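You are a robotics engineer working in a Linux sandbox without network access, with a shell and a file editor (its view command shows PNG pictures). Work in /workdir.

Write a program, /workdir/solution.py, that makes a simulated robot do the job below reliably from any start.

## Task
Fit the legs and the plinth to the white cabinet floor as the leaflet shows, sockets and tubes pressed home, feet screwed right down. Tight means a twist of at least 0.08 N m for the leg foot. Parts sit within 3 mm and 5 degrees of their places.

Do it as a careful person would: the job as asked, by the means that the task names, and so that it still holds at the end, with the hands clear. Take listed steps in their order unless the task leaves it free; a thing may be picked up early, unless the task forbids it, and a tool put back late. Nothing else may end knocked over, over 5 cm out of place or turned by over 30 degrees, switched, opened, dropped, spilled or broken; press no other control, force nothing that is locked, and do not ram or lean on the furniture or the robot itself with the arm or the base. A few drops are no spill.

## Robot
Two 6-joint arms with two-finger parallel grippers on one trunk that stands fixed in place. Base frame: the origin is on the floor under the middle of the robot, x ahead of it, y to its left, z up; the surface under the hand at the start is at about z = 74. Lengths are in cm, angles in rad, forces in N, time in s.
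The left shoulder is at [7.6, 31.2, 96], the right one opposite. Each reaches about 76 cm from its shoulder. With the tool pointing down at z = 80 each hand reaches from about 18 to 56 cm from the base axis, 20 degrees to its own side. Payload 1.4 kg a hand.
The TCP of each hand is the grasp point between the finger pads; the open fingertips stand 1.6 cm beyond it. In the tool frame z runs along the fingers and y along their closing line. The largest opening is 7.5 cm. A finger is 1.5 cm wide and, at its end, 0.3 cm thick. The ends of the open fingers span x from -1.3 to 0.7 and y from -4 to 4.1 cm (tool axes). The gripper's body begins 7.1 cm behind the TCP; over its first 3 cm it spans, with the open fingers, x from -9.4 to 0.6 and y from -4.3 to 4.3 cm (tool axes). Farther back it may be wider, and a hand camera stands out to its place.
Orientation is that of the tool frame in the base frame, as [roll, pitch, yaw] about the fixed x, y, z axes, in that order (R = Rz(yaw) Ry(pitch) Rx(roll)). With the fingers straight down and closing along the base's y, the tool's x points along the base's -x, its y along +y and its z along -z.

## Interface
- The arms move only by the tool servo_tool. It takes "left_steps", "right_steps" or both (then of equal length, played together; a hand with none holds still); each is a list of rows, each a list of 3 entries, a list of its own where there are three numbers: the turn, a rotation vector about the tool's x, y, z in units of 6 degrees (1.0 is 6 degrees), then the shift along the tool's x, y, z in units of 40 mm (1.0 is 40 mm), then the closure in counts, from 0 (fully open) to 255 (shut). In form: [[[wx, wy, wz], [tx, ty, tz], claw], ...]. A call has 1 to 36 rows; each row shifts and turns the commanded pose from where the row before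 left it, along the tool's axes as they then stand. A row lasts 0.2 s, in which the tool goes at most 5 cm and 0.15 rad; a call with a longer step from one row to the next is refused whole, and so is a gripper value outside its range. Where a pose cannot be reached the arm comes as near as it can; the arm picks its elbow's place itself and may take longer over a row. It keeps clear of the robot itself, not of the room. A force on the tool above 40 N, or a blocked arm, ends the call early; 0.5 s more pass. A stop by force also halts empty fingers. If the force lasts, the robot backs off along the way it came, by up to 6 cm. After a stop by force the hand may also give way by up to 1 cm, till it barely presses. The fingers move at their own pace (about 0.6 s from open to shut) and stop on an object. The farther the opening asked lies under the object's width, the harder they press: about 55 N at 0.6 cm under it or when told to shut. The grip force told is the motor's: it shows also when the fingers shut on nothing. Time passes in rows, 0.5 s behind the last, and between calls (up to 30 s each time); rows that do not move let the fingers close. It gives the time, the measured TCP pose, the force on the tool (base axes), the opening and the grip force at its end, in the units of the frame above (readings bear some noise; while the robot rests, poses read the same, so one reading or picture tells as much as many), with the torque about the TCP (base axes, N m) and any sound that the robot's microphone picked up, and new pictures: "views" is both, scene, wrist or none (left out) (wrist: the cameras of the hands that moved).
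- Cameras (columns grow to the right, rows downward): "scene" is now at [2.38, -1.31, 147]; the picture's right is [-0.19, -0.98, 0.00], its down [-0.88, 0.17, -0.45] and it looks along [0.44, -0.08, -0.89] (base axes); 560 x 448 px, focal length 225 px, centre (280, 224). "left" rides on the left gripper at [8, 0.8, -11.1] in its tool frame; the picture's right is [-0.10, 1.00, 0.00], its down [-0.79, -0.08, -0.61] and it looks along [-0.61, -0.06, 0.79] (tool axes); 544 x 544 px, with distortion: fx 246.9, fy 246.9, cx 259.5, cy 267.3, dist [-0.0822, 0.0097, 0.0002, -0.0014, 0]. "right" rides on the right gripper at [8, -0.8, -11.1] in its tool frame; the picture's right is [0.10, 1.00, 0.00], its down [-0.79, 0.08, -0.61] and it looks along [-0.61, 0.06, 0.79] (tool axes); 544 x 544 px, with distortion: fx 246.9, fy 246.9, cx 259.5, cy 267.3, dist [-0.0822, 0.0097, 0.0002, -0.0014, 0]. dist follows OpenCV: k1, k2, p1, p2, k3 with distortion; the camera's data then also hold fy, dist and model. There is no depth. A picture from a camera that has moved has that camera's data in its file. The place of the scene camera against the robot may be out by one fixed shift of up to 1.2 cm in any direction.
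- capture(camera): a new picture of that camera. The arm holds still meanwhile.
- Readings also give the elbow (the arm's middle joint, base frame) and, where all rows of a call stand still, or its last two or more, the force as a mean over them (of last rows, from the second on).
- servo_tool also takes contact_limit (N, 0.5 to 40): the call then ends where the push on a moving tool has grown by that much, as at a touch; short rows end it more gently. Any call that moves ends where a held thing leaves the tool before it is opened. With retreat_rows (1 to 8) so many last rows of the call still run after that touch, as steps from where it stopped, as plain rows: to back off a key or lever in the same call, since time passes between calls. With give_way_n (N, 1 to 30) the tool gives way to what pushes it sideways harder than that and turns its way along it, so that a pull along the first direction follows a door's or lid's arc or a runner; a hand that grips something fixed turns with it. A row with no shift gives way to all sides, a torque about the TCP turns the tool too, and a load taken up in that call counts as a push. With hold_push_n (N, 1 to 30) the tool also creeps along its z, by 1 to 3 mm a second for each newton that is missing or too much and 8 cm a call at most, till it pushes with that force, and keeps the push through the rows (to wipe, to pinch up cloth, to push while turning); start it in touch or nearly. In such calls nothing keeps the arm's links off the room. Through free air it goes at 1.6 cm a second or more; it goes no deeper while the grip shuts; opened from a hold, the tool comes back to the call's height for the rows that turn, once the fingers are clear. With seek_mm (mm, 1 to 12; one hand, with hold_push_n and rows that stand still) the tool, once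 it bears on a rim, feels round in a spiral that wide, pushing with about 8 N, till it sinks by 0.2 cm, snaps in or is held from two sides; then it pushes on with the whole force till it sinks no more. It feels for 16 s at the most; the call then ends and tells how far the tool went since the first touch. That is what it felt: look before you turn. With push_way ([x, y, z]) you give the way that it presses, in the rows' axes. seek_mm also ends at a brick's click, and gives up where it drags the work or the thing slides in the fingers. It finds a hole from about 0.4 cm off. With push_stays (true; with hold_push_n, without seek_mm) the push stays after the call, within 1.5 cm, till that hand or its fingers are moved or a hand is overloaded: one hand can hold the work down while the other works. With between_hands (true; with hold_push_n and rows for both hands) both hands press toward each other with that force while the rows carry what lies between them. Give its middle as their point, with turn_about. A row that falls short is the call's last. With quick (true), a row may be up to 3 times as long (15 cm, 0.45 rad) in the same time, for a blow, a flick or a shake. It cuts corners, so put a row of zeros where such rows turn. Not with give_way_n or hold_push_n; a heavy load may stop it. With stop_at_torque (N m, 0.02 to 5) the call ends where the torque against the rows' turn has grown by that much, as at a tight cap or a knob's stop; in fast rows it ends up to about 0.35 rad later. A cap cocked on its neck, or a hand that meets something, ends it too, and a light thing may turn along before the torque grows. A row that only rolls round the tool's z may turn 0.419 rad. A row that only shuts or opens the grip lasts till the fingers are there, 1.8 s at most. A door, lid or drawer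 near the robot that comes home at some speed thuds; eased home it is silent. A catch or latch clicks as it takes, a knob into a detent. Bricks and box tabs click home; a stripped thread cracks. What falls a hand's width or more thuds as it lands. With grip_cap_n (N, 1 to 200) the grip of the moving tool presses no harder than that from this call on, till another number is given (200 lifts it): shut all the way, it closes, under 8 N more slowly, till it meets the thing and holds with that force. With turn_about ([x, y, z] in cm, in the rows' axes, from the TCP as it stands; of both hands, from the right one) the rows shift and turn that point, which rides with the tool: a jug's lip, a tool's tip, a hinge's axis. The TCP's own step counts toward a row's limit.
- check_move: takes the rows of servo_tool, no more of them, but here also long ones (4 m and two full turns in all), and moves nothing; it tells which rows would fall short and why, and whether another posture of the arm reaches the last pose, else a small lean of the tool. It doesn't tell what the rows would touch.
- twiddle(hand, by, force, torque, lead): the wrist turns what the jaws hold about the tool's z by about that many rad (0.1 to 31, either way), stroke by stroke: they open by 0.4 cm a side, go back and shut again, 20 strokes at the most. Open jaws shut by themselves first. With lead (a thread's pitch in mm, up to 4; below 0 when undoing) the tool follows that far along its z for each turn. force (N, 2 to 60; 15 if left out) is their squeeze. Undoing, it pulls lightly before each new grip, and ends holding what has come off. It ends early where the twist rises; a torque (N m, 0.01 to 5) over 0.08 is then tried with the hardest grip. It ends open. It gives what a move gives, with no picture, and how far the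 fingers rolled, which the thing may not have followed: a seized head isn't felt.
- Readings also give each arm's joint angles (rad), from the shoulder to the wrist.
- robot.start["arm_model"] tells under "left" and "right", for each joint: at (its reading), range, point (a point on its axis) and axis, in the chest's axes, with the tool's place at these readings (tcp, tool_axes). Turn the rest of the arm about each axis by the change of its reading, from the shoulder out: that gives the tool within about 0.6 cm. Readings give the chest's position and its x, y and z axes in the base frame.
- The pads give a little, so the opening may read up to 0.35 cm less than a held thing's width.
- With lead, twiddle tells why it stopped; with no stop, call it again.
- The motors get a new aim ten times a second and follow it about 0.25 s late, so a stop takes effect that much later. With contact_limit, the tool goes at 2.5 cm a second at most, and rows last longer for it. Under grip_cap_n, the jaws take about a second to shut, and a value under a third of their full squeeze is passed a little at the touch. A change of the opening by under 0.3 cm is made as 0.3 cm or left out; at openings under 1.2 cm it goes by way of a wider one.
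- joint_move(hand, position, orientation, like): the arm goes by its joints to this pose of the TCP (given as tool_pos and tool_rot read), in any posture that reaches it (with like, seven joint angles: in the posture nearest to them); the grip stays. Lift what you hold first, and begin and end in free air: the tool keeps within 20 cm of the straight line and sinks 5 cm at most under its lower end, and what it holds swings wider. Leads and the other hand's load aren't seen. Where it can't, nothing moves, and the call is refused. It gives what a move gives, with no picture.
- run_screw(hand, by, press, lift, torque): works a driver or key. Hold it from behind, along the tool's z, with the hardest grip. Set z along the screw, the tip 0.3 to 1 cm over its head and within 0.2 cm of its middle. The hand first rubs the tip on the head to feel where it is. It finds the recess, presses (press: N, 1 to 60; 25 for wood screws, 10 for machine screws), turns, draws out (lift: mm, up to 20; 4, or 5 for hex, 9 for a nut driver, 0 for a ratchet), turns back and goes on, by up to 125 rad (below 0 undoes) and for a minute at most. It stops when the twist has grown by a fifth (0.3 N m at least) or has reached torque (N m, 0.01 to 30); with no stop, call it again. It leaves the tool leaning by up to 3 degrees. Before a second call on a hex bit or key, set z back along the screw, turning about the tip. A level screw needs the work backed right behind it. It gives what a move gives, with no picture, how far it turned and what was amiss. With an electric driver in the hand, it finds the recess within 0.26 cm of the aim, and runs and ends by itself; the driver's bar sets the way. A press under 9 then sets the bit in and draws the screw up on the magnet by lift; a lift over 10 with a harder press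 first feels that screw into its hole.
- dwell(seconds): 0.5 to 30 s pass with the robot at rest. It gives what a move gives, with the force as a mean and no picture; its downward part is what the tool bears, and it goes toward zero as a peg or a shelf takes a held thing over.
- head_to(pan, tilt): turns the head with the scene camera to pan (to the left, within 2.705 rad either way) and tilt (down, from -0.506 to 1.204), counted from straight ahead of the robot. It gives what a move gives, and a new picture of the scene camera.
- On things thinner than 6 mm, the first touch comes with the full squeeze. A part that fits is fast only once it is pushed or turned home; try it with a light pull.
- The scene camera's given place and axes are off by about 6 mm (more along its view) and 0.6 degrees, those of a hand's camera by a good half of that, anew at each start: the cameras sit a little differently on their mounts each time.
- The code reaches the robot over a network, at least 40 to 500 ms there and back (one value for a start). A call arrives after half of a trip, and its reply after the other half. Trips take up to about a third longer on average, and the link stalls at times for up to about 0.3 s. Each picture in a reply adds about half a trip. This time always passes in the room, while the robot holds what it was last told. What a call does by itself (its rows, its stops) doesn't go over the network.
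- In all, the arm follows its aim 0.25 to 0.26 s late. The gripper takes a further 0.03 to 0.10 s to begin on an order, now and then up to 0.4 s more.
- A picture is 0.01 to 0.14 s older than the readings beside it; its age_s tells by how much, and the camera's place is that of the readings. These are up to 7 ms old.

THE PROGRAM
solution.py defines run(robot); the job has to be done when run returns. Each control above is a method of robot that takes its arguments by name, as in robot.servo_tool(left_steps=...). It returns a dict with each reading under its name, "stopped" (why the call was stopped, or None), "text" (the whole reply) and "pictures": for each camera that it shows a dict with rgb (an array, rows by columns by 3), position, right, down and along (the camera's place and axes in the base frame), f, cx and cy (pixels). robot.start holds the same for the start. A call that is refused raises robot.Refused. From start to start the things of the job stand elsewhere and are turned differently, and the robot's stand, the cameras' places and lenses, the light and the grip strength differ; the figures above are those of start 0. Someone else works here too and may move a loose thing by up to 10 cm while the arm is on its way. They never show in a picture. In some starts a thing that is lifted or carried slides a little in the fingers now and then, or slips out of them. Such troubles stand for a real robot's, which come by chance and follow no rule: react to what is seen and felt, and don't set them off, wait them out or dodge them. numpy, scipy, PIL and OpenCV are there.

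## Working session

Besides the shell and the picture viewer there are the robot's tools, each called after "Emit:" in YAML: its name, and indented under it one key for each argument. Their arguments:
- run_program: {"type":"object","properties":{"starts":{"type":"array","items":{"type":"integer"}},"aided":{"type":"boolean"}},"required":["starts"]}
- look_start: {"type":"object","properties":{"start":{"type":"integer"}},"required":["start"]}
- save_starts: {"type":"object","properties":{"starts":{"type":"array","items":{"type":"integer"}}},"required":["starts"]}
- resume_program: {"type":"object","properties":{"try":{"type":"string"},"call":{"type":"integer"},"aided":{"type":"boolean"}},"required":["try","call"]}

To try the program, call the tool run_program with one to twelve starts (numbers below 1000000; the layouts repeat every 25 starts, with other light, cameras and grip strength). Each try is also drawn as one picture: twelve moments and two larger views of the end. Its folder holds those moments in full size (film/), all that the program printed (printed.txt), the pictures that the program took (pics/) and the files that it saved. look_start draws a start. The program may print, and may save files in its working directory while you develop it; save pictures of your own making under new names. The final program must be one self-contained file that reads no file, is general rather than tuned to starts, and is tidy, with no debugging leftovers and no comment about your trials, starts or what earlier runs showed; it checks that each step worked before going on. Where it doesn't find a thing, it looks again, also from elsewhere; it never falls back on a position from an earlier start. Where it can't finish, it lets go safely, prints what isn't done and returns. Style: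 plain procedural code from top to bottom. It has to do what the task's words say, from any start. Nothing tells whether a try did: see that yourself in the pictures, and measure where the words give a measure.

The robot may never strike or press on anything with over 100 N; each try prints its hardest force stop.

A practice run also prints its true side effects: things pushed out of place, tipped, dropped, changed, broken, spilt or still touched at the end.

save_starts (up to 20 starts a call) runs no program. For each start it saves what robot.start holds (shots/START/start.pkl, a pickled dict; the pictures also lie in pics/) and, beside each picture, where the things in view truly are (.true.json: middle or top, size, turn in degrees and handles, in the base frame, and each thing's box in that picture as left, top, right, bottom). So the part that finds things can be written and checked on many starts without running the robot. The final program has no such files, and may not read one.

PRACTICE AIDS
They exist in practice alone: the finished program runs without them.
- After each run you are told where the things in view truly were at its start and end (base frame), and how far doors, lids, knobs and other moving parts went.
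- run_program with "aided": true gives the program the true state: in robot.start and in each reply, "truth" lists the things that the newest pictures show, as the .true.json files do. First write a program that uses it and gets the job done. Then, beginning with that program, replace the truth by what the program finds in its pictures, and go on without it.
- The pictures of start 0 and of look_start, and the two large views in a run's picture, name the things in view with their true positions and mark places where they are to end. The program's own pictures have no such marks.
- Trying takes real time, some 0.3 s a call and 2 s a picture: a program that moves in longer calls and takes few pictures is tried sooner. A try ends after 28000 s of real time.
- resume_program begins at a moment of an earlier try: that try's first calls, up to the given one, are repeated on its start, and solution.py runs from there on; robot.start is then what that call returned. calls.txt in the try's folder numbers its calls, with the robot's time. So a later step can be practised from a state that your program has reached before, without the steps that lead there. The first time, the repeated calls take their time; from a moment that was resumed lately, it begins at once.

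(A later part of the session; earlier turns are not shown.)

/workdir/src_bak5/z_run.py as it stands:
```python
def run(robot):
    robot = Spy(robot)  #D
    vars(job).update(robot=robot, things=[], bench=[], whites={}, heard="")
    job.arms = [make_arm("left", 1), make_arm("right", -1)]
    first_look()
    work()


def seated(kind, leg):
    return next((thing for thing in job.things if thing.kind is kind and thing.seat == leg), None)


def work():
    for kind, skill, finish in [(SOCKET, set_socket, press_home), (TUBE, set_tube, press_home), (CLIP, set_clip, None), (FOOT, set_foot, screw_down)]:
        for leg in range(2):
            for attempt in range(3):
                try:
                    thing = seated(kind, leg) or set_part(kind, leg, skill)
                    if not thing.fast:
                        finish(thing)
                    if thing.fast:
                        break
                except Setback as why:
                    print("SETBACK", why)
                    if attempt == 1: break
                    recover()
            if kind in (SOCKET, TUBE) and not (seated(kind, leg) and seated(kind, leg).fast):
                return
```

```bash
cd /workdir; cat src/i_look.py src/j_hand.py
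```

```text
# ---------------------------------------------------------------- looking round

def aimed(arm, place, slant=0, sideways=0, roll=0):
    """A tool pose at a place; the fingers slant away from the shoulder (degrees)."""
    out = np.asarray(place) - spot(arm.shoulder)
    return (shift(place) @ turn(Z, np.arctan2(out[..., 1], out[..., 0])) @ turn(Y, -slant * DEG)
            @ turn(X, sideways * DEG) @ turn(Z, roll * DEG) @ DOWN)


def mask_arms(view):
    """Mark the pixels that the arms cover, but for the one that bears the camera."""
    for arm in job.arms:
        if arm is not view.arm:
            points, radii = arm_balls(arm, arm.q[None], arm.opening, bool(arm.load))
            depths = apply(inv(view.pose), points[0])[:, 2]
            for pixel, radius, depth in zip(project(view, points[0]), radii, depths):
                if depth > 5:
                    cv2.circle(view.free, pixel.astype(int).tolist(), int((radius + 2) * view.lens[0, 0] / depth), 0, -1)
    return view


def scene_view():
    for arm in job.arms:
        park(arm)
    picture = job.robot.capture(camera="scene")["pictures"]["scene"]
    return chart(mask_arms(make_view(picture, job.base @ given_camera(picture))))


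def find_work_frame():
    for arm in job.arms:
        follow(arm, swing_path(arm.q, rest_posture(arm)), rest=0)
    for pan, tilt in [(-0.1, 1.05), (0.3, 0.9), (-0.5, 0.9), (0, 1.2)]:
        job.robot.head_to(pan=pan, tilt=tilt)
        job.robot.dwell(seconds=0.5)
        picture = job.robot.capture(camera="scene")["pictures"]["scene"]
        floor = find_floor(make_view(picture, given_camera(picture)))
        if floor is not None:
            job.base = inv(floor)
            for arm in job.arms:
                arm.shoulder = job.base @ arm.root
            return
    raise Setback("the cabinet floor is not in sight")


def calibrate_arm(arm):
    """Look at the floor's holes from several sides, to learn where the hand truly is."""
    side, views = arm.side, []
    for place, slant, sideways, roll in [
            ([-2, 4 * side, 22], 10, 0, 0), ([-4, 0, 16], 20, 15 * side, 60 * side),
            ([-4, 0, 16], 20, -15 * side, -60 * side), ([-4, 6 * side, 14], 40, 0, 0),
            ([0, 0, 26], 5, 0, 0), ([0, -4 * side, 20], 15, 0, 30), ([-2, 0, 18], 15, 0, -30)]:
        postures = posture(arm, aimed(arm, place, slant + np.arange(0, 40, 3), sideways, roll))
        postures = postures[~np.isnan(postures[:, 0])]
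        if len(postures) and len(views) < 4:
            follow(arm, swing_path(arm.q, postures[0]), picture=True)
            view = hand_view(arm)
            if view.holes:
                views.append(chart(mask_arms(view)))
    follow(arm, swing_path(arm.q, raised(arm, arm.q, 22, 4)), rest=0)
    follow(arm, swing_path(arm.q, rest_posture(arm)), rest=0)
    if len(views) < 2:
        raise Setback(f"the {arm.name} hand's camera does not find the floor's holes")
    return views


def outlooks(arm):
    """Postures, clear of all that is known, from which the hand's camera sees the table."""
    bearing, out, height, slant, roll = (a.ravel() for a in np.meshgrid(
        np.arange(-60, 61, 10) * DEG, np.arange(24, 70, 6), [8, 13, 18, 24], [-20, 0, 20, 40], [-70, 0, 70]))
    places = np.c_[spot(arm.shoulder)[:2] + np.c_[np.cos(bearing), np.sin(bearing)] * out[:, None], height]
    postures = posture(arm, aimed(arm, places, slant, 0, roll), 0.2)
    postures = postures[~np.isnan(postures[:, 0])]
    return postures[arm_gaps(arm, postures, 7.5, job.things + job.bench).min(0) > 3]


def sight_worth(view, pose, points, normals, near):
    """How well a camera at a pose sees small faces that should be seen from this near."""
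    way = spot(pose) - points
    facing = np.sum(unit(way) * normals, 1)
    worth = np.clip((1.4 * facing - 0.4) * (near / norm(way, axis=1)) ** 2, 0, 0.6)
    return worth * (sample(view.free, project(view, points + 2 * np.array([X, -X, Y, -Y])[:, None], pose)).min(0) > 0.99)


def look_at(points, normals, near, views, most):
    """Add views from the hands till the points are seen well, each from two sides."""
    def seen(view, pose):
        stand_in = Record(**{**vars(view), "pose": pose})
        return sight_worth(view, pose, points, normals, near) * in_sight(stand_in, points, small)

    small = [thing for thing in job.things if thing.kind is not PLINTH and thing.seat is None]
    need = np.maximum(1 - sum(seen(view, view.pose) for view in views), np.zeros(len(points)))
    options = [Record(arm=arm, q=q, pose=tool_pose(arm, q) @ arm.mount, checked=False)
               for arm in job.arms if not arm.load for q in outlooks(arm)]
    worth = np.array([sight_worth(option.arm.sample_view, option.pose, points, normals, near) for option in options])
    eyes, chosen = np.array([spot(option.pose) for option in options]), []
    while len(chosen) < most:
        gains = np.minimum(worth, need) @ need
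        best = options[gains.argmax()]
        if gains.max() < 0.1 + 0.008 * len(points):
            break
        if best.checked:
            chosen.append(best)
            need = np.maximum(need - worth[gains.argmax()], 0)
            worth[norm(eyes - spot(best.pose), axis=1) < 7] = 0
        else:
            best.checked = True
            worth[gains.argmax()] = seen(best.arm.sample_view, best.pose)
    for option in sorted(chosen, key=lambda option: (option.arm.side, -option.arm.side * option.q[0])):
        option.arm.claw = 0
        travel(option.arm, tool_pose(option.arm, option.q), picture=True)
        views.append(chart(mask_arms(hand_view(option.arm))))


def survey(views):
    """Find all loose parts anew, with a closer look at what is in doubt."""
    grid = MAP[::15, ::15][job.table_top[::15, ::15]] + 0.5 * Z
    in_reach = np.min([norm(grid - spot(arm.shoulder), axis=1) for arm in job.arms], 0) < 80
    grid = grid[in_reach & (grid[:, 0] < 32) & (abs(grid[:, 1]) < 58)]
    look_at(grid, Z, 32, views, 9)
    job.things = [thing for thing in job.things if thing.seat is not None or thing.kind is PLINTH]
    faces = [(place, Z) for place in find_parts(views, job.table_top, strict=True)]
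    region = np.any([norm(MAP - place, axis=2) < 5 for place, _ in faces], 0)
    for tube in loose(TUBE):
        judge_mouth(tube, views)
        if tube.mouth < 1:
            ends = [(spot(tube.pose), -tube.pose[:3, 2]), (spot(tube.pose, TUBE.height * Z), tube.pose[:3, 2])]
            faces.append(max(ends, key=lambda end: end[1] @ (Z - X)))
    if faces:
        print('  closer', np.array(faces)[:, 0].round().astype(int).tolist())  #D
        known, count = loose(TUBE), len(views)
        look_at(*np.swapaxes(faces, 0, 1), 18, views, 7)
        find_parts(views, region)
        for tube in loose(TUBE):
            judge_mouth(tube, views[count:] if tube in known else views)
    survey_note()  #D


def loose(kind):
    return [thing for thing in job.things if thing.kind is kind and thing.seat is None]


def first_look():
    find_work_frame()
    views = [scene_view()]
    dump(views[0])  #D
    for arm in job.arms:
        views += calibrate_arm(arm)
        arm.sample_view = Record(**{key: vars(views[-1])[key] for key in ("free", "lens", "dist")})
    find_bench(views)
    pose = find_plinth(views)
    if pose is not None:
        job.things.append(make_thing(PLINTH, pose))
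        job.bench.append(make_thing(RACK, pose))
    survey(views)


def cover(view, thing):
    """How well a thing's silhouette is filled with a part's colours, from -1 to 1."""
    signs = part_signs(view, [thing])[silhouette(view, thing.kind.shape, thing.pose) > 0]
    return signs.sum() / (abs(signs).sum() + 10)


def close_look(arm, thing):
    """Set a loose part's pose right from above it. Tells whether all is about as it was planned."""
    view = chart(hand_view(arm))
    tilts = 4 * (thing.kind is FOOT)
    pose, share = fit(view, thing.kind, thing.pose, spread([0.35, 0.35, 0.01], [tilts, tilts, 6]), [thing])
    change, thing.pose = step_to(thing.pose, pose), pose
    print(f'  close v{DEV.n - 1} {share:.2f} cover {cover(view, thing):.2f} cal {view.holes} {view.share:.2f} {view.chi:.0f}', mmdeg(change), versus(thing.kind, pose))  #D
    if share < 0.35 or (thing.kind is not PLINTH and share + 0.3 * cover(view, thing) < 0.45):
        raise Setback(f"the {thing.kind.name} is not where it was")
    known = len(job.things)
    find_parts([view], norm(MAP - middle(thing), axis=2) < 9, strict=True)
    turned = thing.kind is TUBE and judge_mouth(thing, [view])
    return len(job.things) == known and not turned and norm(change[:3]) < 0.8 and norm(change[3:]) < 7 * DEG


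def look_in_hand(arm):
    """See how the load sits in the fingers; it may have slid."""
    view, kind = hand_view(arm), arm.load.kind
    axes = np.kron(np.eye(2), view.tool[:3, :3].T)
    pose = view.tool @ arm.grip
    spin = spread([0, 0, 0], [0, 0, 3]) @ np.kron(np.eye(2), pose[:3, :3].T)
    still = fit(view, kind, pose, np.r_[spread([0.1, 0.1, 0.1], [0, 0, 0]), spin], [arm.load])
    slid = fit(view, kind, pose, np.r_[spread([0.35, 0.06, 0.35], [1, 6, 0]) @ axes, 2 * spin], [arm.load])
    print(f'  in hand v{DEV.n - 1} cal {view.holes} {view.share:.2f} {view.chi:.0f} still {still[1]:.2f}', mmdeg(step_to(pose, still[0])), versus(kind, still[0]), f'slid {slid[1]:.2f}', mmdeg(step_to(pose, slid[0])), versus(kind, slid[0]))  #D
    pose, share = slid if slid[1] > still[1] + 0.07 else still
    if share > 0.3:
        arm.grip = inv(view.tool) @ pose
    return view


# ---------------------------------------------------------------- handling parts

def load_pose(arm):
    return tool_pose(arm) @ arm.grip


def holds(arm):
    return abs(arm.opening + 0.1 - arm.load.kind.width) < 0.4


def take(thing, plan):
    """Pick a part up as planned; False if a close look calls for a new plan."""
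    arm, before = plan.arm, thing.pose
    print(f'take {thing.kind.name} {middle(thing).round()} {arm.name} slant {lean(plan.pick @ DOWN) / DEG:.0f} moves {plan.moves} cost {plan.cost:.0f}')  #D
    arm.claw = closure(plan.opening)
    travel(arm, shift(HOVER * Z) @ plan.pick, picture=True)
    if not close_look(arm, thing):
        return False
    change = step_to(before, thing.pose)[3:]
    if thing.kind.symmetry > 4:
        change -= before[:3, 2] * (before[:3, 2] @ change)
    pick = shift(middle(thing)) @ turn(change) @ shift(-spot(before, thing.kind.middle)) @ plan.pick
    land(arm, pick, 0)
    set_fingers(arm, 0, 4)
    print(f'  shut {arm.opening}', mmdeg(step_to(pick, tool_pose(arm))))  #D
    job.things.remove(thing)
    arm.load, arm.grip = thing, shift(spot(inv(tool_pose(arm)) @ pick) * [1, 0, 1]) @ plan.grip
    if not holds(arm):
        let_go(arm, plan.opening)
        raise Setback(f"the fingers missed the {thing.kind.name}")
    follow(arm, upward_path(arm, HOVER), rest=0)
    return True


def let_go(arm, opening=None, rise=HOVER):
    """Open the fingers and draw the hand up, ready for a picture."""
    thing = arm.load
    thing.pose, arm.load = load_pose(arm), None
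    job.things.append(thing)
    set_fingers(arm, opening or thing.kind.width + 1.5, 3)
    follow(arm, upward_path(arm, rise), picture=True)


def put_down(arm, place):
    thing = arm.load
    land(arm, place @ inv(arm.grip), 0.2)
    let_go(arm)
    thing.pose = place


def bring(kind, goals):
    """Bring one of the loose parts of a kind over one of the goals; gives the arm and that goal."""
    candidates = loose(kind)
    for _ in range(8):
        plans = [(plan_carry(thing, goals), thing) for thing in candidates]
        plans = [(plan, thing) for plan, thing in plans if plan]
        if not plans:
            raise Setback(f"there is no {kind.name} that can be taken")
        plan, thing = min(plans, key=lambda entry: entry[0].cost)
        arm, candidates = plan.arm, [thing]
        if not take(thing, plan):
            continue
        last = plan.moves == 1
        rise = kind.entry + 2 if last else HOVER
        costs = strain(arm, plan.places @ inv(plan.grip), rise) + plan.to_go
        place = plan.places[np.where((plan.to_go == 0) == last, costs, np.inf).argmin()]
        travel(arm, shift(rise * Z) @ place @ inv(arm.grip), picture=True)
        if not holds(arm):
            raise Setback(f"the {kind.name} slipped from the fingers")
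        look_in_hand(arm)
        if last:
            print(f'  hover slant {lean(tool_pose(arm) @ DOWN) / DEG:.0f} v{DEV.n - 1} q', arm.motor)  #D
            return arm, place
        put_down(arm, place)
    raise Setback(f"the {kind.name} can't be brought to its place")


def push(arm, forces, point, pose=None, picture=False):
    """Press down at a point of the tool, with one force a row, on the way to a pose."""
    q = arm.q if pose is None else posture(arm, pose, -0.05)
    q = np.where(np.isnan(q), arm.q, q)
    commands = []
    for force in forces:
        arm.effort = effort_for(arm, q, force, point)
        commands.append(motor_command(arm, q, np.clip((q - arm.q) / 0.005, -1, 1), arm.effort))
    picture = picture or DEV.pics  #D
    send(arm, commands, picture)


def best_aim(misses):
    """The shift from its reckoned place at which a hole most likely is, after these misses."""
    grid = plane_grid(*[np.linspace(-0.5, 0.5, 41)] * 2, 0).reshape(-1, 3)
    chance = (1 + (norm(grid, axis=1) / 0.13) ** 2) ** -2.5
    for miss in misses:
        chance *= 1 - 0.85 * np.exp(-(norm((grid - miss)[:, :2], axis=1) / 0.09) ** 2)
    return grid[chance.argmax()]
```

```bash
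cd /workdir; cat src/k_job.py src/l_plinth.py src/z_run.py
```

```text
# ---------------------------------------------------------------- the steps of the job

def seats(kind, leg):
    return shift(LEGS[leg] + kind.home * Z) @ turn(Z, np.arange(kind.symmetry) * 2 * np.pi / kind.symmetry)


def feel_in(arm, goal, depth, force):
    """Set the load on its seat again and again, till a push sinks it by this depth."""
    kind, misses, strays = arm.load.kind, [], [np.zeros(3)]
    rim = shift(kind.entry * Z) @ goal
    for attempt in range(1, 25):
        aim = best_aim(misses) - np.mean(strays[-3:], 0)
        land(arm, shift(aim) @ rim @ inv(arm.grip), 0.25)
        miss = step_to(rim, load_pose(arm))[:3] * [1, 1, 0]
        strays.append(np.clip(miss - aim, -0.6, 0.6))
        push(arm, [force / 2, force, force], spot(arm.grip), shift(miss - 1.5 * depth * Z) @ rim @ inv(arm.grip))
        print('    land', (best_aim(misses)[:2] * 10).round(1), (miss[:2] * 10).round(1), mmdeg(step_to(rim, load_pose(arm))), versus(kind, rim) * DEV.pics, job.heard)  #D
        misses.append(step_to(rim, load_pose(arm))[:3])
        if misses[-1][2] < -depth:
            return
        push(arm, [force / 3, 0], spot(arm.grip))
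        if attempt % 4 == 0:
            follow(arm, upward_path(arm, 1.5), picture=True)
            look_in_hand(arm)
    raise Setback(f"the {kind.name} does not go onto its seat")


def press(arm, pose, point, forces):
    """Press a point of the tool down toward a pose, harder and harder, till a part snaps in."""
    force = forces[0] / 2
    for harder in forces:
        miss = step_to(pose, tool_pose(arm))
        if "snap" in job.heard or miss[2] < -0.6 or norm(miss[:2]) > 1.0:
            break
        try:
            push(arm, [(force + harder) / 2, harder, harder], point, shift(miss[:3] * [1, 1, 0]) @ pose)
        except Setback:
            print('    stopped')  #D
            return
        print(f'    {harder}N', mmdeg(step_to(pose, tool_pose(arm))), job.heard, arm.reply[arm.name + '_force'][2], arm.opening)  #D
        force = harder
    push(arm, [force / 2, 1, 0], point)


def press_in_grip(arm, goal, forces):
    press(arm, goal @ inv(arm.grip), spot(arm.grip), forces)
    return "snap" in job.heard


def set_socket(arm, goal):
    feel_in(arm, goal, 0.2, 14)
    return press_in_grip(arm, goal, [21])


def set_tube(arm, goal):
    feel_in(arm, goal, 0.5, 4)
    return press_in_grip(arm, goal, [10, 16, 20, 24])


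def set_clip(arm, goal):
    feel_in(arm, goal, 0.5, 3)
    follow(arm, straight_path(arm, shift(-0.2 * Z) @ goal @ inv(arm.grip), 10), press=2)
    press_in_grip(arm, goal, [7])
    return True


def set_foot(arm, goal):
    feel_in(arm, goal, 0.55, 3)
    push(arm, [1, 0], spot(arm.grip))
    return False


def set_part(kind, leg, skill):
    """Bring a loose part onto its seat, let go of it and see that it sits there."""
    arm, goal = bring(kind, seats(kind, leg))
    thing, job.heard = arm.load, ""
    thing.fast = skill(arm, goal)
    let_go(arm, rise=HOVER + 4 * (kind is CLIP))
    view = hand_view(arm)
    pose, share = fit(view, kind, shift((thing.pose - goal)[2, 3] * Z) @ goal, spread([0.05, 0.05, 0.3], [1, 1, 3]), [thing])
    print(f'  SET {kind.name} {leg} fast {thing.fast} v{DEV.n - 1} {share:.2f}', mmdeg(step_to(goal, pose)), versus(kind, goal))  #D
    if share < 0.45:
        raise Setback(f"the {kind.name} does not sit on its seat")
    thing.seat, thing.pose = leg, goal if thing.fast else pose
    return thing


def press_home(thing):
    """Press a socket by its plate, or a tube by its rim, with both fingertips till it snaps in."""
    height, opening = (1.25, 4.7) if thing.kind is SOCKET else (TUBE.height, 2.55)
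    around, slant = (a.ravel() * DEG for a in np.meshgrid(np.arange(0, 360, 10), np.arange(-50, 51, 5)))
    tips = np.c_[np.clip(-5 * slant, -0.6, 0.5), 0 * slant, 0 * slant + 1.55]
    poses = shift(spot(thing.pose, height * Z)) @ turn(Z, around) @ turn(Y, slant) @ DOWN @ shift(-tips)
    others = [other for other in job.things if other is not thing]
    costs = np.array([strain(arm, poses, HOVER) + 4 * slant ** 2 + parked(arm) for arm in job.arms])
    for arm, row in zip(job.arms, costs):
        row[np.isfinite(row)] += crowding(arm, poses[np.isfinite(row)], opening, others)
    if np.isinf(costs.min()):
        raise Setback("the fingertips don't reach")
    a, best = np.unravel_index(costs.argmin(), costs.shape)
    arm, job.heard = job.arms[a], ""
    travel(arm, shift(HOVER * Z) @ poses[best], rest=0)
    set_fingers(arm, opening, picture=thing.kind is TUBE)
    thing.mouth = min(thing.mouth, 0.5)
    if thing.kind is TUBE and judge_mouth(thing, [hand_view(arm)]):
        thing.seat = None
        raise Setback("the leg tube is upside down")
    print(f'  tips slant {slant[best] / DEG:.0f} mouth {thing.mouth:.1f}')  #D
    aim = poses[best]
    for _ in range(5):
        land(arm, shift(0.3 * Z) @ aim, 0)
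        aside = spot(inv(poses[best]) @ tool_pose(arm))[1]
        if abs(aside) < 0.12:
            break
        aim = aim @ shift(-0.6 * aside * Y)
    press(arm, shift((thing.kind.home - thing.pose[2, 3]) * Z) @ poses[best], tips[best], [6, 14, 20, 25, 29, 32])
    follow(arm, upward_path(arm, HOVER), rest=0)
    thing.fast = "snap" in job.heard
    if thing.fast:
        thing.pose = max(seats(thing.kind, thing.seat), key=lambda seat: seat[:3, 0] @ thing.pose[:3, 0])


def plan_stroke(foot):
    """The arm, its grasp and the angles of the longest easy stroke that turns a foot clockwise."""
    others = [other for other in job.things if other is not foot]
    angles = np.arange(36) * -10 * DEG
    best = Record(merit=0)
    for arm, slant in product(job.arms, np.arange(-40, 51, 5) * DEG):
        grasp = shift(2.8 * Z) @ turn(Y, -slant) @ DOWN @ shift([0.3, 0, -0.4])
        poses = shift(spot(foot.pose)) @ turn(Z, angles) @ grasp
        costs = strain(arm, shift((FOOT.home - foot.pose[2, 3]) * Z) @ poses, 4.0)
        costs[np.isfinite(costs)] += crowding(arm, poses[np.isfinite(costs)], 7.0, others)
        for first, count in product(range(36), range(4, 21)):
            span = np.take(costs, range(first, first + count), mode="wrap")
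            merit = (count - 1) / (count + 6) / (1 + 0.1 * span.max() + 0.1 * span.mean() + 0.05 * parked(arm))
            if merit > best.merit:
                best = Record(merit=merit, arm=arm, grasp=grasp, angles=angles[first] + angles[[0, count - 1]])
    if not best.merit:
        raise Setback("no hand can turn the foot")
    return best.arm, best.grasp, best.angles


def screw_down(foot):
    arm, grasp, (first, last) = plan_stroke(foot)
    print(f'  stroke {arm.name} slant {lean(grasp @ DOWN) / DEG:.0f} span {(first - last) / DEG:.0f}')  #D
    speeds = np.minimum(*[np.arange(1, (first - last) / 0.13 + 4)[::way] for way in (1, -1)]).clip(0, 3)
    shares = np.r_[0, np.cumsum(speeds) / speeds.sum()]
    circle = turn(Z, first + (last - first) * shares) @ grasp
    helix = shift(np.outer(shares * (last - first) / (2 * np.pi) * PITCH, Z)) @ circle
    arm.claw = closure(6.5)
    place = shift(LEGS[foot.seat] + foot.pose[2, 3] * Z)
    travel(arm, shift(1.8 * Z) @ place @ circle[0])
    land(arm, place @ circle[0], 0)
    tight = 0
    for stroke in range(int(12 * 2 * np.pi / (first - last))):
        job.squeeze = [20, 20, 30, 40, 200, 200][tight]
        set_fingers(arm, 0, 4)
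        a = step_to(place @ circle[0], tool_pose(arm)), arm.opening, arm.reply[arm.name + '_grip_force']  #D
        follow(arm, posture(arm, place @ helix, -0.05), rest=1, press=3)
        b = step_to(place @ helix[-1], tool_pose(arm)), arm.opening, arm.reply[arm.name + '_moment'][2]  #D
        set_fingers(arm, 6.5, 1)
        follow(arm, posture(arm, place @ circle[::-1], -0.05), picture=True)
        pose, share = fit(hand_view(arm), FOOT, place, spread([0.05, 0.05, 0.3], [1, 1, 0]), [foot])
        print(f'    {stroke} v{DEV.n - 1} shut', mmdeg(a[0])[:-15], *a[1:], 'end', mmdeg(b[0]), *b[1:], f'z {pose[2, 3]:.2f} {share:.2f}', versus(FOOT, pose))  #D
        if share < 0.35:
            raise Setback("the foot has left its tube")
        foot.pose = place = shift(LEGS[foot.seat] + pose[2, 3] * Z)
        tight += pose[2, 3] < FOOT.home + 0.15
        if tight > 5:
            break
    job.squeeze, foot.fast = 200, True
    follow(arm, upward_path(arm, HOVER), rest=0)


# ---------------------------------------------------------------- the plinth
# One hand can't hold the plinth upright as far out as its place. So it is first stood between
# the legs; there each hand forks one end, and they press toward each other.

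PLINTH_SEAT = shift([8.6, 0, PLINTH.home])
PLINTH_STANDS = shift([[x, 0, FLOOR_TOP] for x in (-3, -2, -1)])
LEG_HEIGHT = FOOT.home + FOOT.height - FLOOR_TOP


def plan_fork(arm, plinth):
    """Choose the grip and the opening of a hand that forks its end of the plinth.

    One fingertip lies on the plinth's back, the other finger on the front edge of its end.
    """
    heading, slant = (a.ravel() * DEG for a in np.meshgrid(np.arange(30, 51, 5), np.arange(45, 76, 5)))
    depth = (PLINTH.width * np.sin(heading) + 1.0) / np.cos(heading)
    openings = PLINTH.width * np.cos(heading) + depth * np.sin(heading)
    grasps = (shift(np.outer(arm.side * (15 - depth), Y) + 7 * Z) @ turn(Z, arm.side * (heading - 90 * DEG))
              @ shift(np.outer(arm.side * openings / 2, Y)) @ turn(Y, -slant) @ DOWN @ shift([0.85, 0, -1.6]))
    places = np.array([plinth.pose, shift(0.6 * X) @ PLINTH_SEAT, PLINTH_SEAT])
    others = [other for other in job.things if other is not plinth] + job.bench
    costs = strain(arm, places[:, None] @ grasps, LEG_HEIGHT + 1.5).mean(0) + (heading / (20 * DEG)) ** 2
    for k in np.flatnonzero(np.isfinite(costs)):
        costs[k] += crowding(arm, places @ grasps[k], openings[k] + 0.8, others).max()
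    if np.isinf(costs.min()):
        raise Setback(f"the {arm.name} hand can't reach the end of the plinth")
    print(f'  fork {arm.name} {heading[costs.argmin()] / DEG:.0f} {slant[costs.argmin()] / DEG:.0f} cost {costs.min():.1f}')  #D
    arm.grip, arm.fork = inv(grasps[costs.argmin()]), openings[costs.argmin()]


def clamp(shares):
    """Let the hands press toward each other and bear the plinth's weight, by one share a row."""
    moves = {arm: [] for arm in job.arms}
    for arm, share in product(job.arms, shares):
        arm.thrust = share * (PLINTH.weight / 2 * Z - 7 * arm.side * Y)
        arm.effort = effort_for(arm, arm.q, 0)
        moves[arm].append(motor_command(arm, arm.q, np.zeros(6), arm.effort))
    play(moves)


def fork_misses(pose):
    return np.array([step_to(pose @ inv(arm.grip), tool_pose(arm))[:3] for arm in job.arms])


def bear(plinth, pose, rows, free=True):
    """Carry the plinth between both hands straight to a pose; gives by how much each hand misses it.

    What the joints fall short by in free air is added to later commands.
    """
    paths = {arm: straight_path(arm, pose @ inv(arm.grip), rows) for arm in job.arms}
    play({arm: path_commands(arm, path, 1)[0] + arm.trim for arm, path in paths.items()})
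    misses = fork_misses(pose)
    plinth.pose = shift(misses.mean(0)) @ pose
    plinth_note(plinth, pose, misses)  #D
    if misses[1, 1] - misses[0, 1] > 1.5:
        job.things.remove(plinth)
        raise Setback("the plinth slipped from the hands")
    for arm, path in paths.items():
        arm.trim += free * (path[-1] - arm.q)
    return misses


def hook_on(plinth):
    """Draw the plinth's back against the tabs and let its slots down on them; tells whether they went on."""
    above = shift((PLINTH.entry + 0.6) * Z) @ PLINTH_SEAT
    for aside, pull in [(0, 0.25), (0, 0.45), (0.2, 0.35), (-0.2, 0.35), (0.4, 0.35), (-0.4, 0.35), (0, 0.65)]:
        bear(plinth, shift([0.6, aside, 0.6]) @ above, 8)
        bear(plinth, shift([0.3, aside, 0.3]) @ above, 3)
        bear(plinth, shift([-pull, aside, 0]) @ above, 4, free=False)
        if bear(plinth, shift([-pull, aside, -1.6]) @ above, 7, free=False)[:, 2].max() < 0.45:
            return bear(plinth, shift([0, aside, -0.3]) @ PLINTH_SEAT, 7, free=False)[:, 2].max() < 1.5
    return False


def hang_plinth(plinth):
    for arm in sorted(job.arms, key=parked):
        plan_fork(arm, plinth)
        arm.claw = closure(arm.fork + 1.5)
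        follow(arm, route(arm, posture(arm, shift(HOVER * Z) @ plinth.pose @ inv(arm.grip), 0)), picture=True)
        close_look(arm, plinth)
    stand = plinth.pose
    for arm in job.arms:
        land(arm, stand @ inv(arm.grip), 0)
        arm.trim = np.zeros(6)
    for arm in job.arms:
        arm.claw = closure(arm.fork)
    clamp([0, 0, 0, 0.2, 0.4, 0.6, 0.8, 1, 1])
    plinth_note(plinth, stand, fork_misses(stand))  #D
    give = np.clip(np.diff(fork_misses(stand)[:, 1]) / 2, -0.5, 0.5)
    for arm in job.arms:
        arm.grip = arm.grip @ shift(arm.side * give * Y)
    way = [shift((LEG_HEIGHT + 1.5) * Z) @ pose for pose in (stand, shift(0.7 * X) @ PLINTH_SEAT)]
    for pose in way:
        bear(plinth, pose, 16)
    hooked = hook_on(plinth)
    for pose in [] if hooked else way[::-1] + [stand]:
        bear(plinth, pose, 16)
    clamp([0.7, 0.4, 0.1, 0, 0])
    for arm in job.arms:
        arm.claw = closure(arm.fork + 0.8)
    clamp([0, 0, 0])
    for arm in job.arms:
        follow(arm, upward_path(arm, HOVER), picture=True)
    pose, share = fit(hand_view(arm), PLINTH, PLINTH_SEAT, spread([0.2, 0.2, 0.2], [1, 2, 1]), [plinth])
    print(f'  SET plinth {hooked} v{DEV.n - 1} {share:.2f}', mmdeg(step_to(PLINTH_SEAT, pose)), versus(PLINTH, PLINTH_SEAT))  #D
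    if not hooked:
        raise Setback("the plinth's slots don't go onto the tabs")
    plinth.seat, plinth.fast, plinth.pose = 0, True, PLINTH_SEAT


def fit_plinth():
    if not any(abs(middle(plinth)[:2]).max() < 12 for plinth in loose(PLINTH)):
        arm, stand = bring(PLINTH, PLINTH_STANDS)
        put_down(arm, stand)
    hang_plinth(loose(PLINTH)[0])


# ---------------------------------------------------------------- the job

def seated(kind, leg):
    return next((thing for thing in job.things if thing.kind is kind and thing.seat == leg), None)


def fit_part(kind, leg):
    if kind is PLINTH:
        return fit_plinth()
    skill, finish = {SOCKET: (set_socket, press_home), TUBE: (set_tube, press_home),
                     CLIP: (set_clip, None), FOOT: (set_foot, screw_down)}[kind]
    thing = seated(kind, leg) or set_part(kind, leg, skill)
    if not thing.fast:
        finish(thing)


def work():
    for kind in SMALL_PARTS + [PLINTH]:
        for leg in range(kind.count):
            try:
                fit_part(kind, leg)
            except Setback as why:
                print("SETBACK", why, [(middle(t) - spot(job.base)).round().tolist() + [round(lean(t.pose) / DEG)] for t in loose(kind)])
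                for arm in job.arms: arm.load = None
                if not seated(kind, leg) and kind is not PLINTH:
                    job.things.append(make_thing(kind, seats(kind, leg)[0])); job.things[-1].seat = leg


def run(robot):
    robot = Spy(robot)  #D
    vars(job).update(robot=robot, things=[], bench=[], whites={}, heard="", squeeze=200)
    job.arms = [make_arm("left", 1), make_arm("right", -1)]
    first_look()
    work()
```

```bash
cd /workdir; cat src/e_camera.py src/f_fit.py
```

```text
# ---------------------------------------------------------------- cameras

def make_view(picture, pose):
    lens = np.array([[picture["f"], 0, picture["cx"]],
                     [0, picture.get("fy", picture["f"]), picture["cy"]], [0, 0, 1]])
    rgb = np.asarray(picture["rgb"], np.float32)
    free = np.zeros(rgb.shape[:2], np.float32)
    free[3:-3, 3:-3] = 1
    return Record(rgb=rgb, smooth=cv2.GaussianBlur(rgb, (0, 0), 0.6), free=free, pose=pose, arm=None,
                           lens=lens, dist=np.asarray(picture.get("dist", np.zeros(5)), float))


def project(view, points, pose=None):
    """Pixels of points; those behind the camera or far outside its field land far off."""
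    pose = view.pose if pose is None else pose
    local = (points - spot(pose)) @ pose[:3, :3]
    x, y = np.moveaxis(np.clip(local[..., :2] / np.maximum(local[..., 2:], 1e-3), -3, 3), -1, 0)
    k1, k2, p1, p2, k3 = view.dist
    r2 = x * x + y * y
    radial = 1 + r2 * (k1 + r2 * (k2 + r2 * k3))
    bent = np.stack([x * radial + 2 * p1 * x * y + p2 * (r2 + 2 * x * x),
                     y * radial + 2 * p2 * x * y + p1 * (r2 + 2 * y * y)], -1)
    return bent * np.diag(view.lens)[:2] + view.lens[:2, 2]


def rays(view, pixels):
    flat = cv2.undistortPointsIter(np.array(pixels, float).reshape(-1, 1, 2), view.lens, view.dist,
                                   None, None, (cv2.TERM_CRITERIA_COUNT, 20, 0))[:, 0]
    return unit(np.c_[flat, np.ones(len(flat))]) @ view.pose[:3, :3].T


def sample(image, pixels):
    """Values of an image at pixels given as (rows, columns, 2); zero outside it."""
    return cv2.remap(image, np.ascontiguousarray(pixels, np.float32), None, cv2.INTER_LINEAR)


def plane_grid(xs, ys, z):
    return np.stack(np.broadcast_arrays(xs[:, None], ys[None], z), -1)


def warmth(rgb):
    """High on wood, about zero on white, grey and black, whatever the shade."""
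    return (rgb[..., 0] - rgb[..., 2]) / (rgb[..., 0] + rgb[..., 2] + 10)


def find_floor(view):
    """The pose of the cabinet floor in the base frame: a white board with wood all round."""
    cell = 0.25
    grid = plane_grid(np.arange(10, 95, cell), np.arange(-60, 60, cell), TABLE_HEIGHT + FLOOR_TOP)
    top = sample(view.rgb, project(view, grid))
    white = np.log(top[..., 2] + 10) - 3 * warmth(top)
    around = plane_grid(np.arange(-80, 81) * cell, np.arange(-80, 81) * cell, 0)
    best = (0.35, None)
    for yaw in np.arange(-20, 20.1, 0.5) * DEG:
        outside = (abs(apply(turn(Z, -yaw), around))[..., :2] - FLOOR_HALF).max(-1)
        pattern = (np.clip(-outside / 0.3, -1, 1) * (abs(outside) < 2.5)).astype(np.float32)
        band = (abs(outside) < 2.5).astype(np.float32)
        pattern -= band * pattern.sum() / band.sum()
        match = cv2.matchTemplate(white, pattern / (band.sum() / 2), cv2.TM_CCORR)
        _, score, _, (j, i) = cv2.minMaxLoc(match)
        if score > best[0]:
            best = (score, shift(grid[i + 80, j + 80] - FLOOR_TOP * Z) @ turn(Z, yaw))
    return best[1]


def dark_dots(view):
    """Middles and areas of the small dark dots on white."""
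    smooth = cv2.GaussianBlur(view.rgb, (0, 0), 0.8)
    grey = smooth.mean(2)
    ground = cv2.morphologyEx(grey, cv2.MORPH_CLOSE, np.ones((31, 31)))
    shade = grey / (ground + 1)
    count, labels, stats, _ = cv2.connectedComponentsWithStats((shade < 0.7).astype(np.uint8))
    dots = []
    for label in range(1, count):
        x, y, w, h, area = stats[label]
        if not 6 <= area <= 900 or area < 0.45 * w * h or min(x, y) < 4 or max(x + w, y + h) > len(grey) - 4:
            continue
        box = np.s_[y - 4:y + h + 4, x - 4:x + w + 4]
        dot = cv2.dilate((labels[box] == label).astype(np.uint8), np.ones((3, 3)))
        ring = cv2.dilate(dot, np.ones((5, 5))) > cv2.dilate(dot, np.ones((3, 3)))
        level = np.median(grey[box][ring])
        if level < 60 or grey[box][ring].min() < 0.82 * level or warmth(smooth[box][ring].mean(0)) > 0.13:
            continue
        weight = np.clip((0.9 - grey[box] / level) / 0.35, 0, 1) * dot
        rows, columns = np.mgrid[box]
        if weight.sum() > 3:
            dots.append([np.average(columns, weights=weight), np.average(rows, weights=weight), area])
    return np.array(dots).reshape(-1, 3)


def match_holes(view, slack):
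    """Pair dots with the floor's holes; the camera may point off by slack."""
    dots = dark_dots(view)
    if len(dots) < 2:
        return dots[:0, :2], HOLES[:0]
    seen = rays(view, dots[:, :2])
    far = norm(HOLES - spot(view.pose), axis=1)
    expected = unit(HOLES - spot(view.pose))
    sides = [project(view, HOLES + HOLE_RADIUS * d) - project(view, HOLES) for d in (X, Y)]
    areas = np.pi * abs(sides[0][:, 0] * sides[1][:, 1] - sides[0][:, 1] * sides[1][:, 0])
    alike = abs(np.log((dots[:, 2:] + 8) / (1.15 * areas + 8))) < 0.4 + 2 * slack
    i, j = np.nonzero(alike & (norm(seen[:, None] - expected, axis=2) < slack))
    if not len(i):
        return dots[:0, :2], HOLES[:0]
    rolls = np.linspace(-0.5, 0.5, 7)[:, None] * slack
    turns = (turn(expected[j], rolls) @ turn(np.cross(seen[i], expected[j]))).reshape(-1, 4, 4)
    misses = norm(apply(turns, seen)[:, :, None] - expected, axis=3) * far + 99 * ~alike
    reach = min(0.3 + 8 * slack, 1.8)
    misses = misses[np.maximum(0, 1 - misses.min(1) / reach).sum(1).argmax()]
    found = misses.min(0) < reach
    return dots[misses.argmin(0)[found], :2], HOLES[found]


def step_by_holes(view, doubt):
    """The step that brings a view onto the holes it shows, and the doubt that is left."""
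    slack = 0.02 + 2 * np.sqrt(np.trace(doubt[3:, 3:]) + np.trace(doubt[:3, :3]) / 400)
    pixels, holes = match_holes(view, slack)
    while len(holes) >= (9 if slack > 0.15 else 2):
        step = np.zeros(6)
        for _ in range(4):
            miss, slope = jacobian(
                lambda s: (project(view, holes, nudged(view.pose, s)) - pixels).ravel() / 0.3, step)
            known = slope.T @ slope + inv(doubt)
            step -= np.linalg.solve(known, slope.T @ miss + inv(doubt) @ step)
        miss = norm(miss.reshape(-1, 2), axis=1)
        if miss.max() < 2.2 and step @ inv(doubt) @ step < 10 * len(holes):
            view.holes = len(holes)
            return step, inv(known)
        keep = miss < miss.max()
        pixels, holes = pixels[keep], holes[keep]
    return np.zeros(6), doubt


def step_by_edges(view, doubt):
    """The step that brings a view onto the edges of the floor and of its fitted parts."""
    fitted = [thing for thing in job.things if thing.seat is not None and thing.kind in (SOCKET, TUBE)]
    edges = np.vstack([seen_edges(view, FLOOR_FACE, np.eye(4))]
                      + [seen_edges(view, thing.kind, thing.pose, [thing]) for thing in fitted])
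    edges[:, 6] *= np.minimum(10 / norm(edges[:, :3] - spot(view.pose), axis=1), 0.6)
    steps = 1.5 * np.linalg.cholesky(doubt).T
    amounts, view.share, known = align(view, edges, spot(view.pose), steps)
    if view.share < 0.5:
        return np.zeros(6), doubt
    return -amounts @ steps, steps.T @ inv(known + 1.25 * np.eye(6)) @ steps


def calibrate(arm, view):
    """Refine this view's pose, and the arm's errors, on what it shows of the cabinet floor."""
    _, rates = jacobian(lambda e: step_to(view.pose, camera_pose(arm, e)), arm.errors)
    arm.doubt = arm.doubt + np.diag(ERROR_DRIFT ** 2)
    doubt = rates @ arm.doubt @ rates.T + np.diag(np.r_[np.full(3, 0.05), np.full(3, 0.12 * DEG)] ** 2)
    told, view.holes, view.share = view.pose, 0, 0.0
    step, left = step_by_holes(view, doubt)
    view.pose = nudged(told, step)
    if np.trace(left[3:, 3:]) < DEG ** 2:
        step, left = step_by_edges(view, left)
        view.pose = nudged(view.pose, step)
    step = step_to(told, view.pose)
    view.chi = step @ inv(doubt) @ step  #D
    if step @ inv(doubt) @ step < 60:
        gain = arm.doubt @ rates.T @ inv(doubt)
        arm.errors = arm.errors + gain @ step
        arm.doubt = arm.doubt - gain @ (doubt - left) @ gain.T
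        arm.q = true_angles(arm, arm.errors)


def mask_hand(view):
    """Mark the pixels that the fingers and their rails cover."""
    finger = np.array([[0.7, 0, 1.7], [-0.9, 0, 1.7], [-4.5, 0, -2.2], [-7.5, 0, -5], [0.7, 0.3, 1.7],
                       [0.7, 2.4, -5], [0.7, 2.4, -7], [0.7, 0, -7]]) + Y * view.arm.opening / 2
    rails = np.array([[x, y, z] for x, z in [(-9.4, -4), (0.7, -5.8), (0.7, -12)] for y in (-5, 5)])
    for solid in (finger, finger * [1, -1, 1], rails):
        corners = cv2.convexHull(np.rint(project(view, apply(view.tool, solid))).astype(np.int32))
        cv2.fillConvexPoly(view.free, corners, 0)
        cv2.polylines(view.free, [corners], True, 0, 5)


def hand_view(arm):
    """The picture that came with the last move, or else a new one."""
    if arm.name not in arm.reply["pictures"] or arm.reply is job.robot.start:
        send(arm, [arm.command], picture=True)
    view = make_view(arm.reply["pictures"].pop(arm.name), camera_pose(arm, arm.errors))
    view.arm, view.tool = arm, tool_pose(arm)
    mask_hand(view)
    if arm.load:
        arm.load.pose = load_pose(arm)
    calibrate(arm, view)
    view.tool = view.pose @ inv(nudged(arm.mount, arm.errors[12:18]))
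    return view


# ---------------------------------------------------------------- fitting shapes to pictures

def in_sight(view, points, ignore=()):
    """Which points lie in the picture, with neither the hand nor a known thing before them."""
    clear = sample(view.free, project(view, points)[None])[0] > 0.99
    eye = spot(view.pose)
    for thing in job.things + job.bench + [arm.load for arm in job.arms if arm.load]:
        if thing not in ignore and clear.any():
            into = inv(thing.pose)
            if norm(np.cross(unit(points - eye), middle(thing) - eye), axis=1).min() < thing.kind.size:
                clear &= ~blocked(thing.kind.shape, apply(into, points + 0.15 * unit(eye - points)), spot(into, eye))
    return clear


def darker(view, points, others):
    """How much darker (as a logarithm) points look than others; zero where they are hidden."""
    clear = in_sight(view, points) & in_sight(view, others)
    if clear.sum() < 3:
        return 0.0
    light = np.median(sample(view.smooth, project(view, np.array([points[clear], others[clear]]))).mean(2), 1)
    return np.log((light[1] + 1) / (light[0] + 1))


def contrast(change, level):
    """How surely a change of colour per pixel is an edge, from 0 to 1."""
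    power = np.mean(change ** 2, -1)
    return power / (power + (0.8 + 0.012 * level.mean(-1)) ** 2)


def edge_peaks(view, pixels, normals, reach):
    """Offsets and strengths of the picture's edges along each normal."""
    offsets = np.arange(-reach - 1, reach + 2)
    colours = sample(view.smooth, pixels[:, None] + offsets[:, None] * normals[:, None])
    along = normals[:, None, ::-1] * [1.2, -1.2]
    for sign in (-1, 1):
        colours += sample(view.smooth, pixels[:, None] + offsets[:, None] * normals[:, None] + sign * along)
    change = np.gradient(colours / 3, axis=1)
    size = norm(change, axis=2)
    before, here, after = size[:, :-2], size[:, 1:-1], size[:, 2:]
    fine = np.clip((after - before) / (2 * np.maximum(2 * here - before - after, 1e-6)), -0.5, 0.5)
    strength = contrast(change, colours / 3)[:, 1:-1] * (here >= before) * (here > after)
    return offsets[1:-1] + fine, strength


def spread(shifts, degrees):
    """The steps by which a pose may be off, along and about the work frame's axes."""
    sizes = np.r_[shifts, np.array(degrees) * DEG]
    return np.diag(sizes)[sizes > 0]


def seen_edges(view, kind, pose, ignore=()):
    """Points, directions and weights (7) of a part's edges in a view; its contour counts most."""
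    eye = spot(inv(pose), spot(view.pose))
    edges = outline(kind, eye)
    edges = edges[in_sight(view, apply(pose, edges[:, :3]), ignore)]
    points, ways = edges[:, :3], edges[:, 3:]
    across = np.cross(ways, unit(eye - points))
    inner = np.all([blocked(kind.shape, 3 * (points + side * unit(across)) - 2 * eye, eye) for side in (-0.03, 0.03)], 0)
    return np.c_[apply(pose, points), ways @ pose[:3, :3].T, kind.gap * norm(across, axis=1) * np.where(inner, 0.3, 1)]


def align(view, edges, pivot, spread, sharpness=0.7):
    """Move edges onto those of a picture. The rows of spread are the steps by which they may be off.

    Gives the amount of each step, the share of the edges that were found, and the amounts' information.
    """
    amounts, points, weights = np.zeros(len(spread)), edges[:, :3] - pivot, edges[:, 6]
    if weights.sum() < 2:
        return amounts, 0.0, np.eye(len(spread))
    for stage in range(3):
        pixels, rates = jacobian(lambda a: project(view, apply(nudged(shift(pivot), a @ spread), points)), amounts)
        along = project(view, apply(nudged(shift(pivot), amounts @ spread), points + 0.01 * edges[:, 3:6])) - pixels
        normals = unit(along)[:, ::-1] * [1, -1]
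        slope = np.einsum("na,nak->nk", normals, rates)
        reach = int(np.clip(2.5 * norm(slope, axis=1).max(), 4, 40)) if stage == 0 else 5
        offsets, strength = edge_peaks(view, pixels, normals, reach)
        blur = max(1.3, sharpness, reach / 10)
        steps = np.zeros((1, len(spread)))
        if stage == 0:
            field = cv2.GaussianBlur(strength, (0, 1), blur) * blur * 2.5
            trials = np.random.default_rng(0).normal(size=(1500, len(spread))) * np.linspace(0, 1.3, 1500)[:, None] ** 0.4
            columns = np.clip(np.rint(trials @ slope.T).astype(int) + reach, 0, 2 * reach)
            merit = np.minimum(field, 1)[np.arange(len(edges)), columns] @ weights - 0.1 * np.sum(trials ** 2, 1)
            steps = np.r_[steps, trials[np.argsort(-merit)[:6]]]
        for width in np.geomspace(blur, sharpness, 6):
            miss = offsets - (steps @ slope.T)[..., None]
            pull = strength * np.exp(-0.5 * (miss / width) ** 2)
            share = pull / (pull.sum(2, keepdims=True) + 0.15) * weights[:, None] * 2 / sharpness ** 2
            known = np.einsum("sn,na,nb->sab", share.sum(2), slope, slope) + np.eye(len(spread))
            wanted = np.sum(share * offsets, 2) @ slope - amounts
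            steps = np.linalg.solve(known, wanted[..., None])[..., 0]
        found = pull.max(2) @ weights
        best = np.argmax(found - 0.1 * np.sum((amounts + steps) ** 2, 1))
        amounts = amounts + steps[best]
    return amounts, found[best] / weights.sum(), known[best]


def fit(view, kind, pose, spread, ignore=()):
    """Fit a part to a picture; gives its pose and the share of its edges that were found."""
    sharpness = np.hypot(0.7, kind.rough * view.lens[0, 0] / norm(spot(pose) - spot(view.pose)))
    amounts, share, _ = align(view, seen_edges(view, kind, pose, ignore), spot(pose), spread, sharpness)
    return nudged(pose, amounts @ spread), share
```

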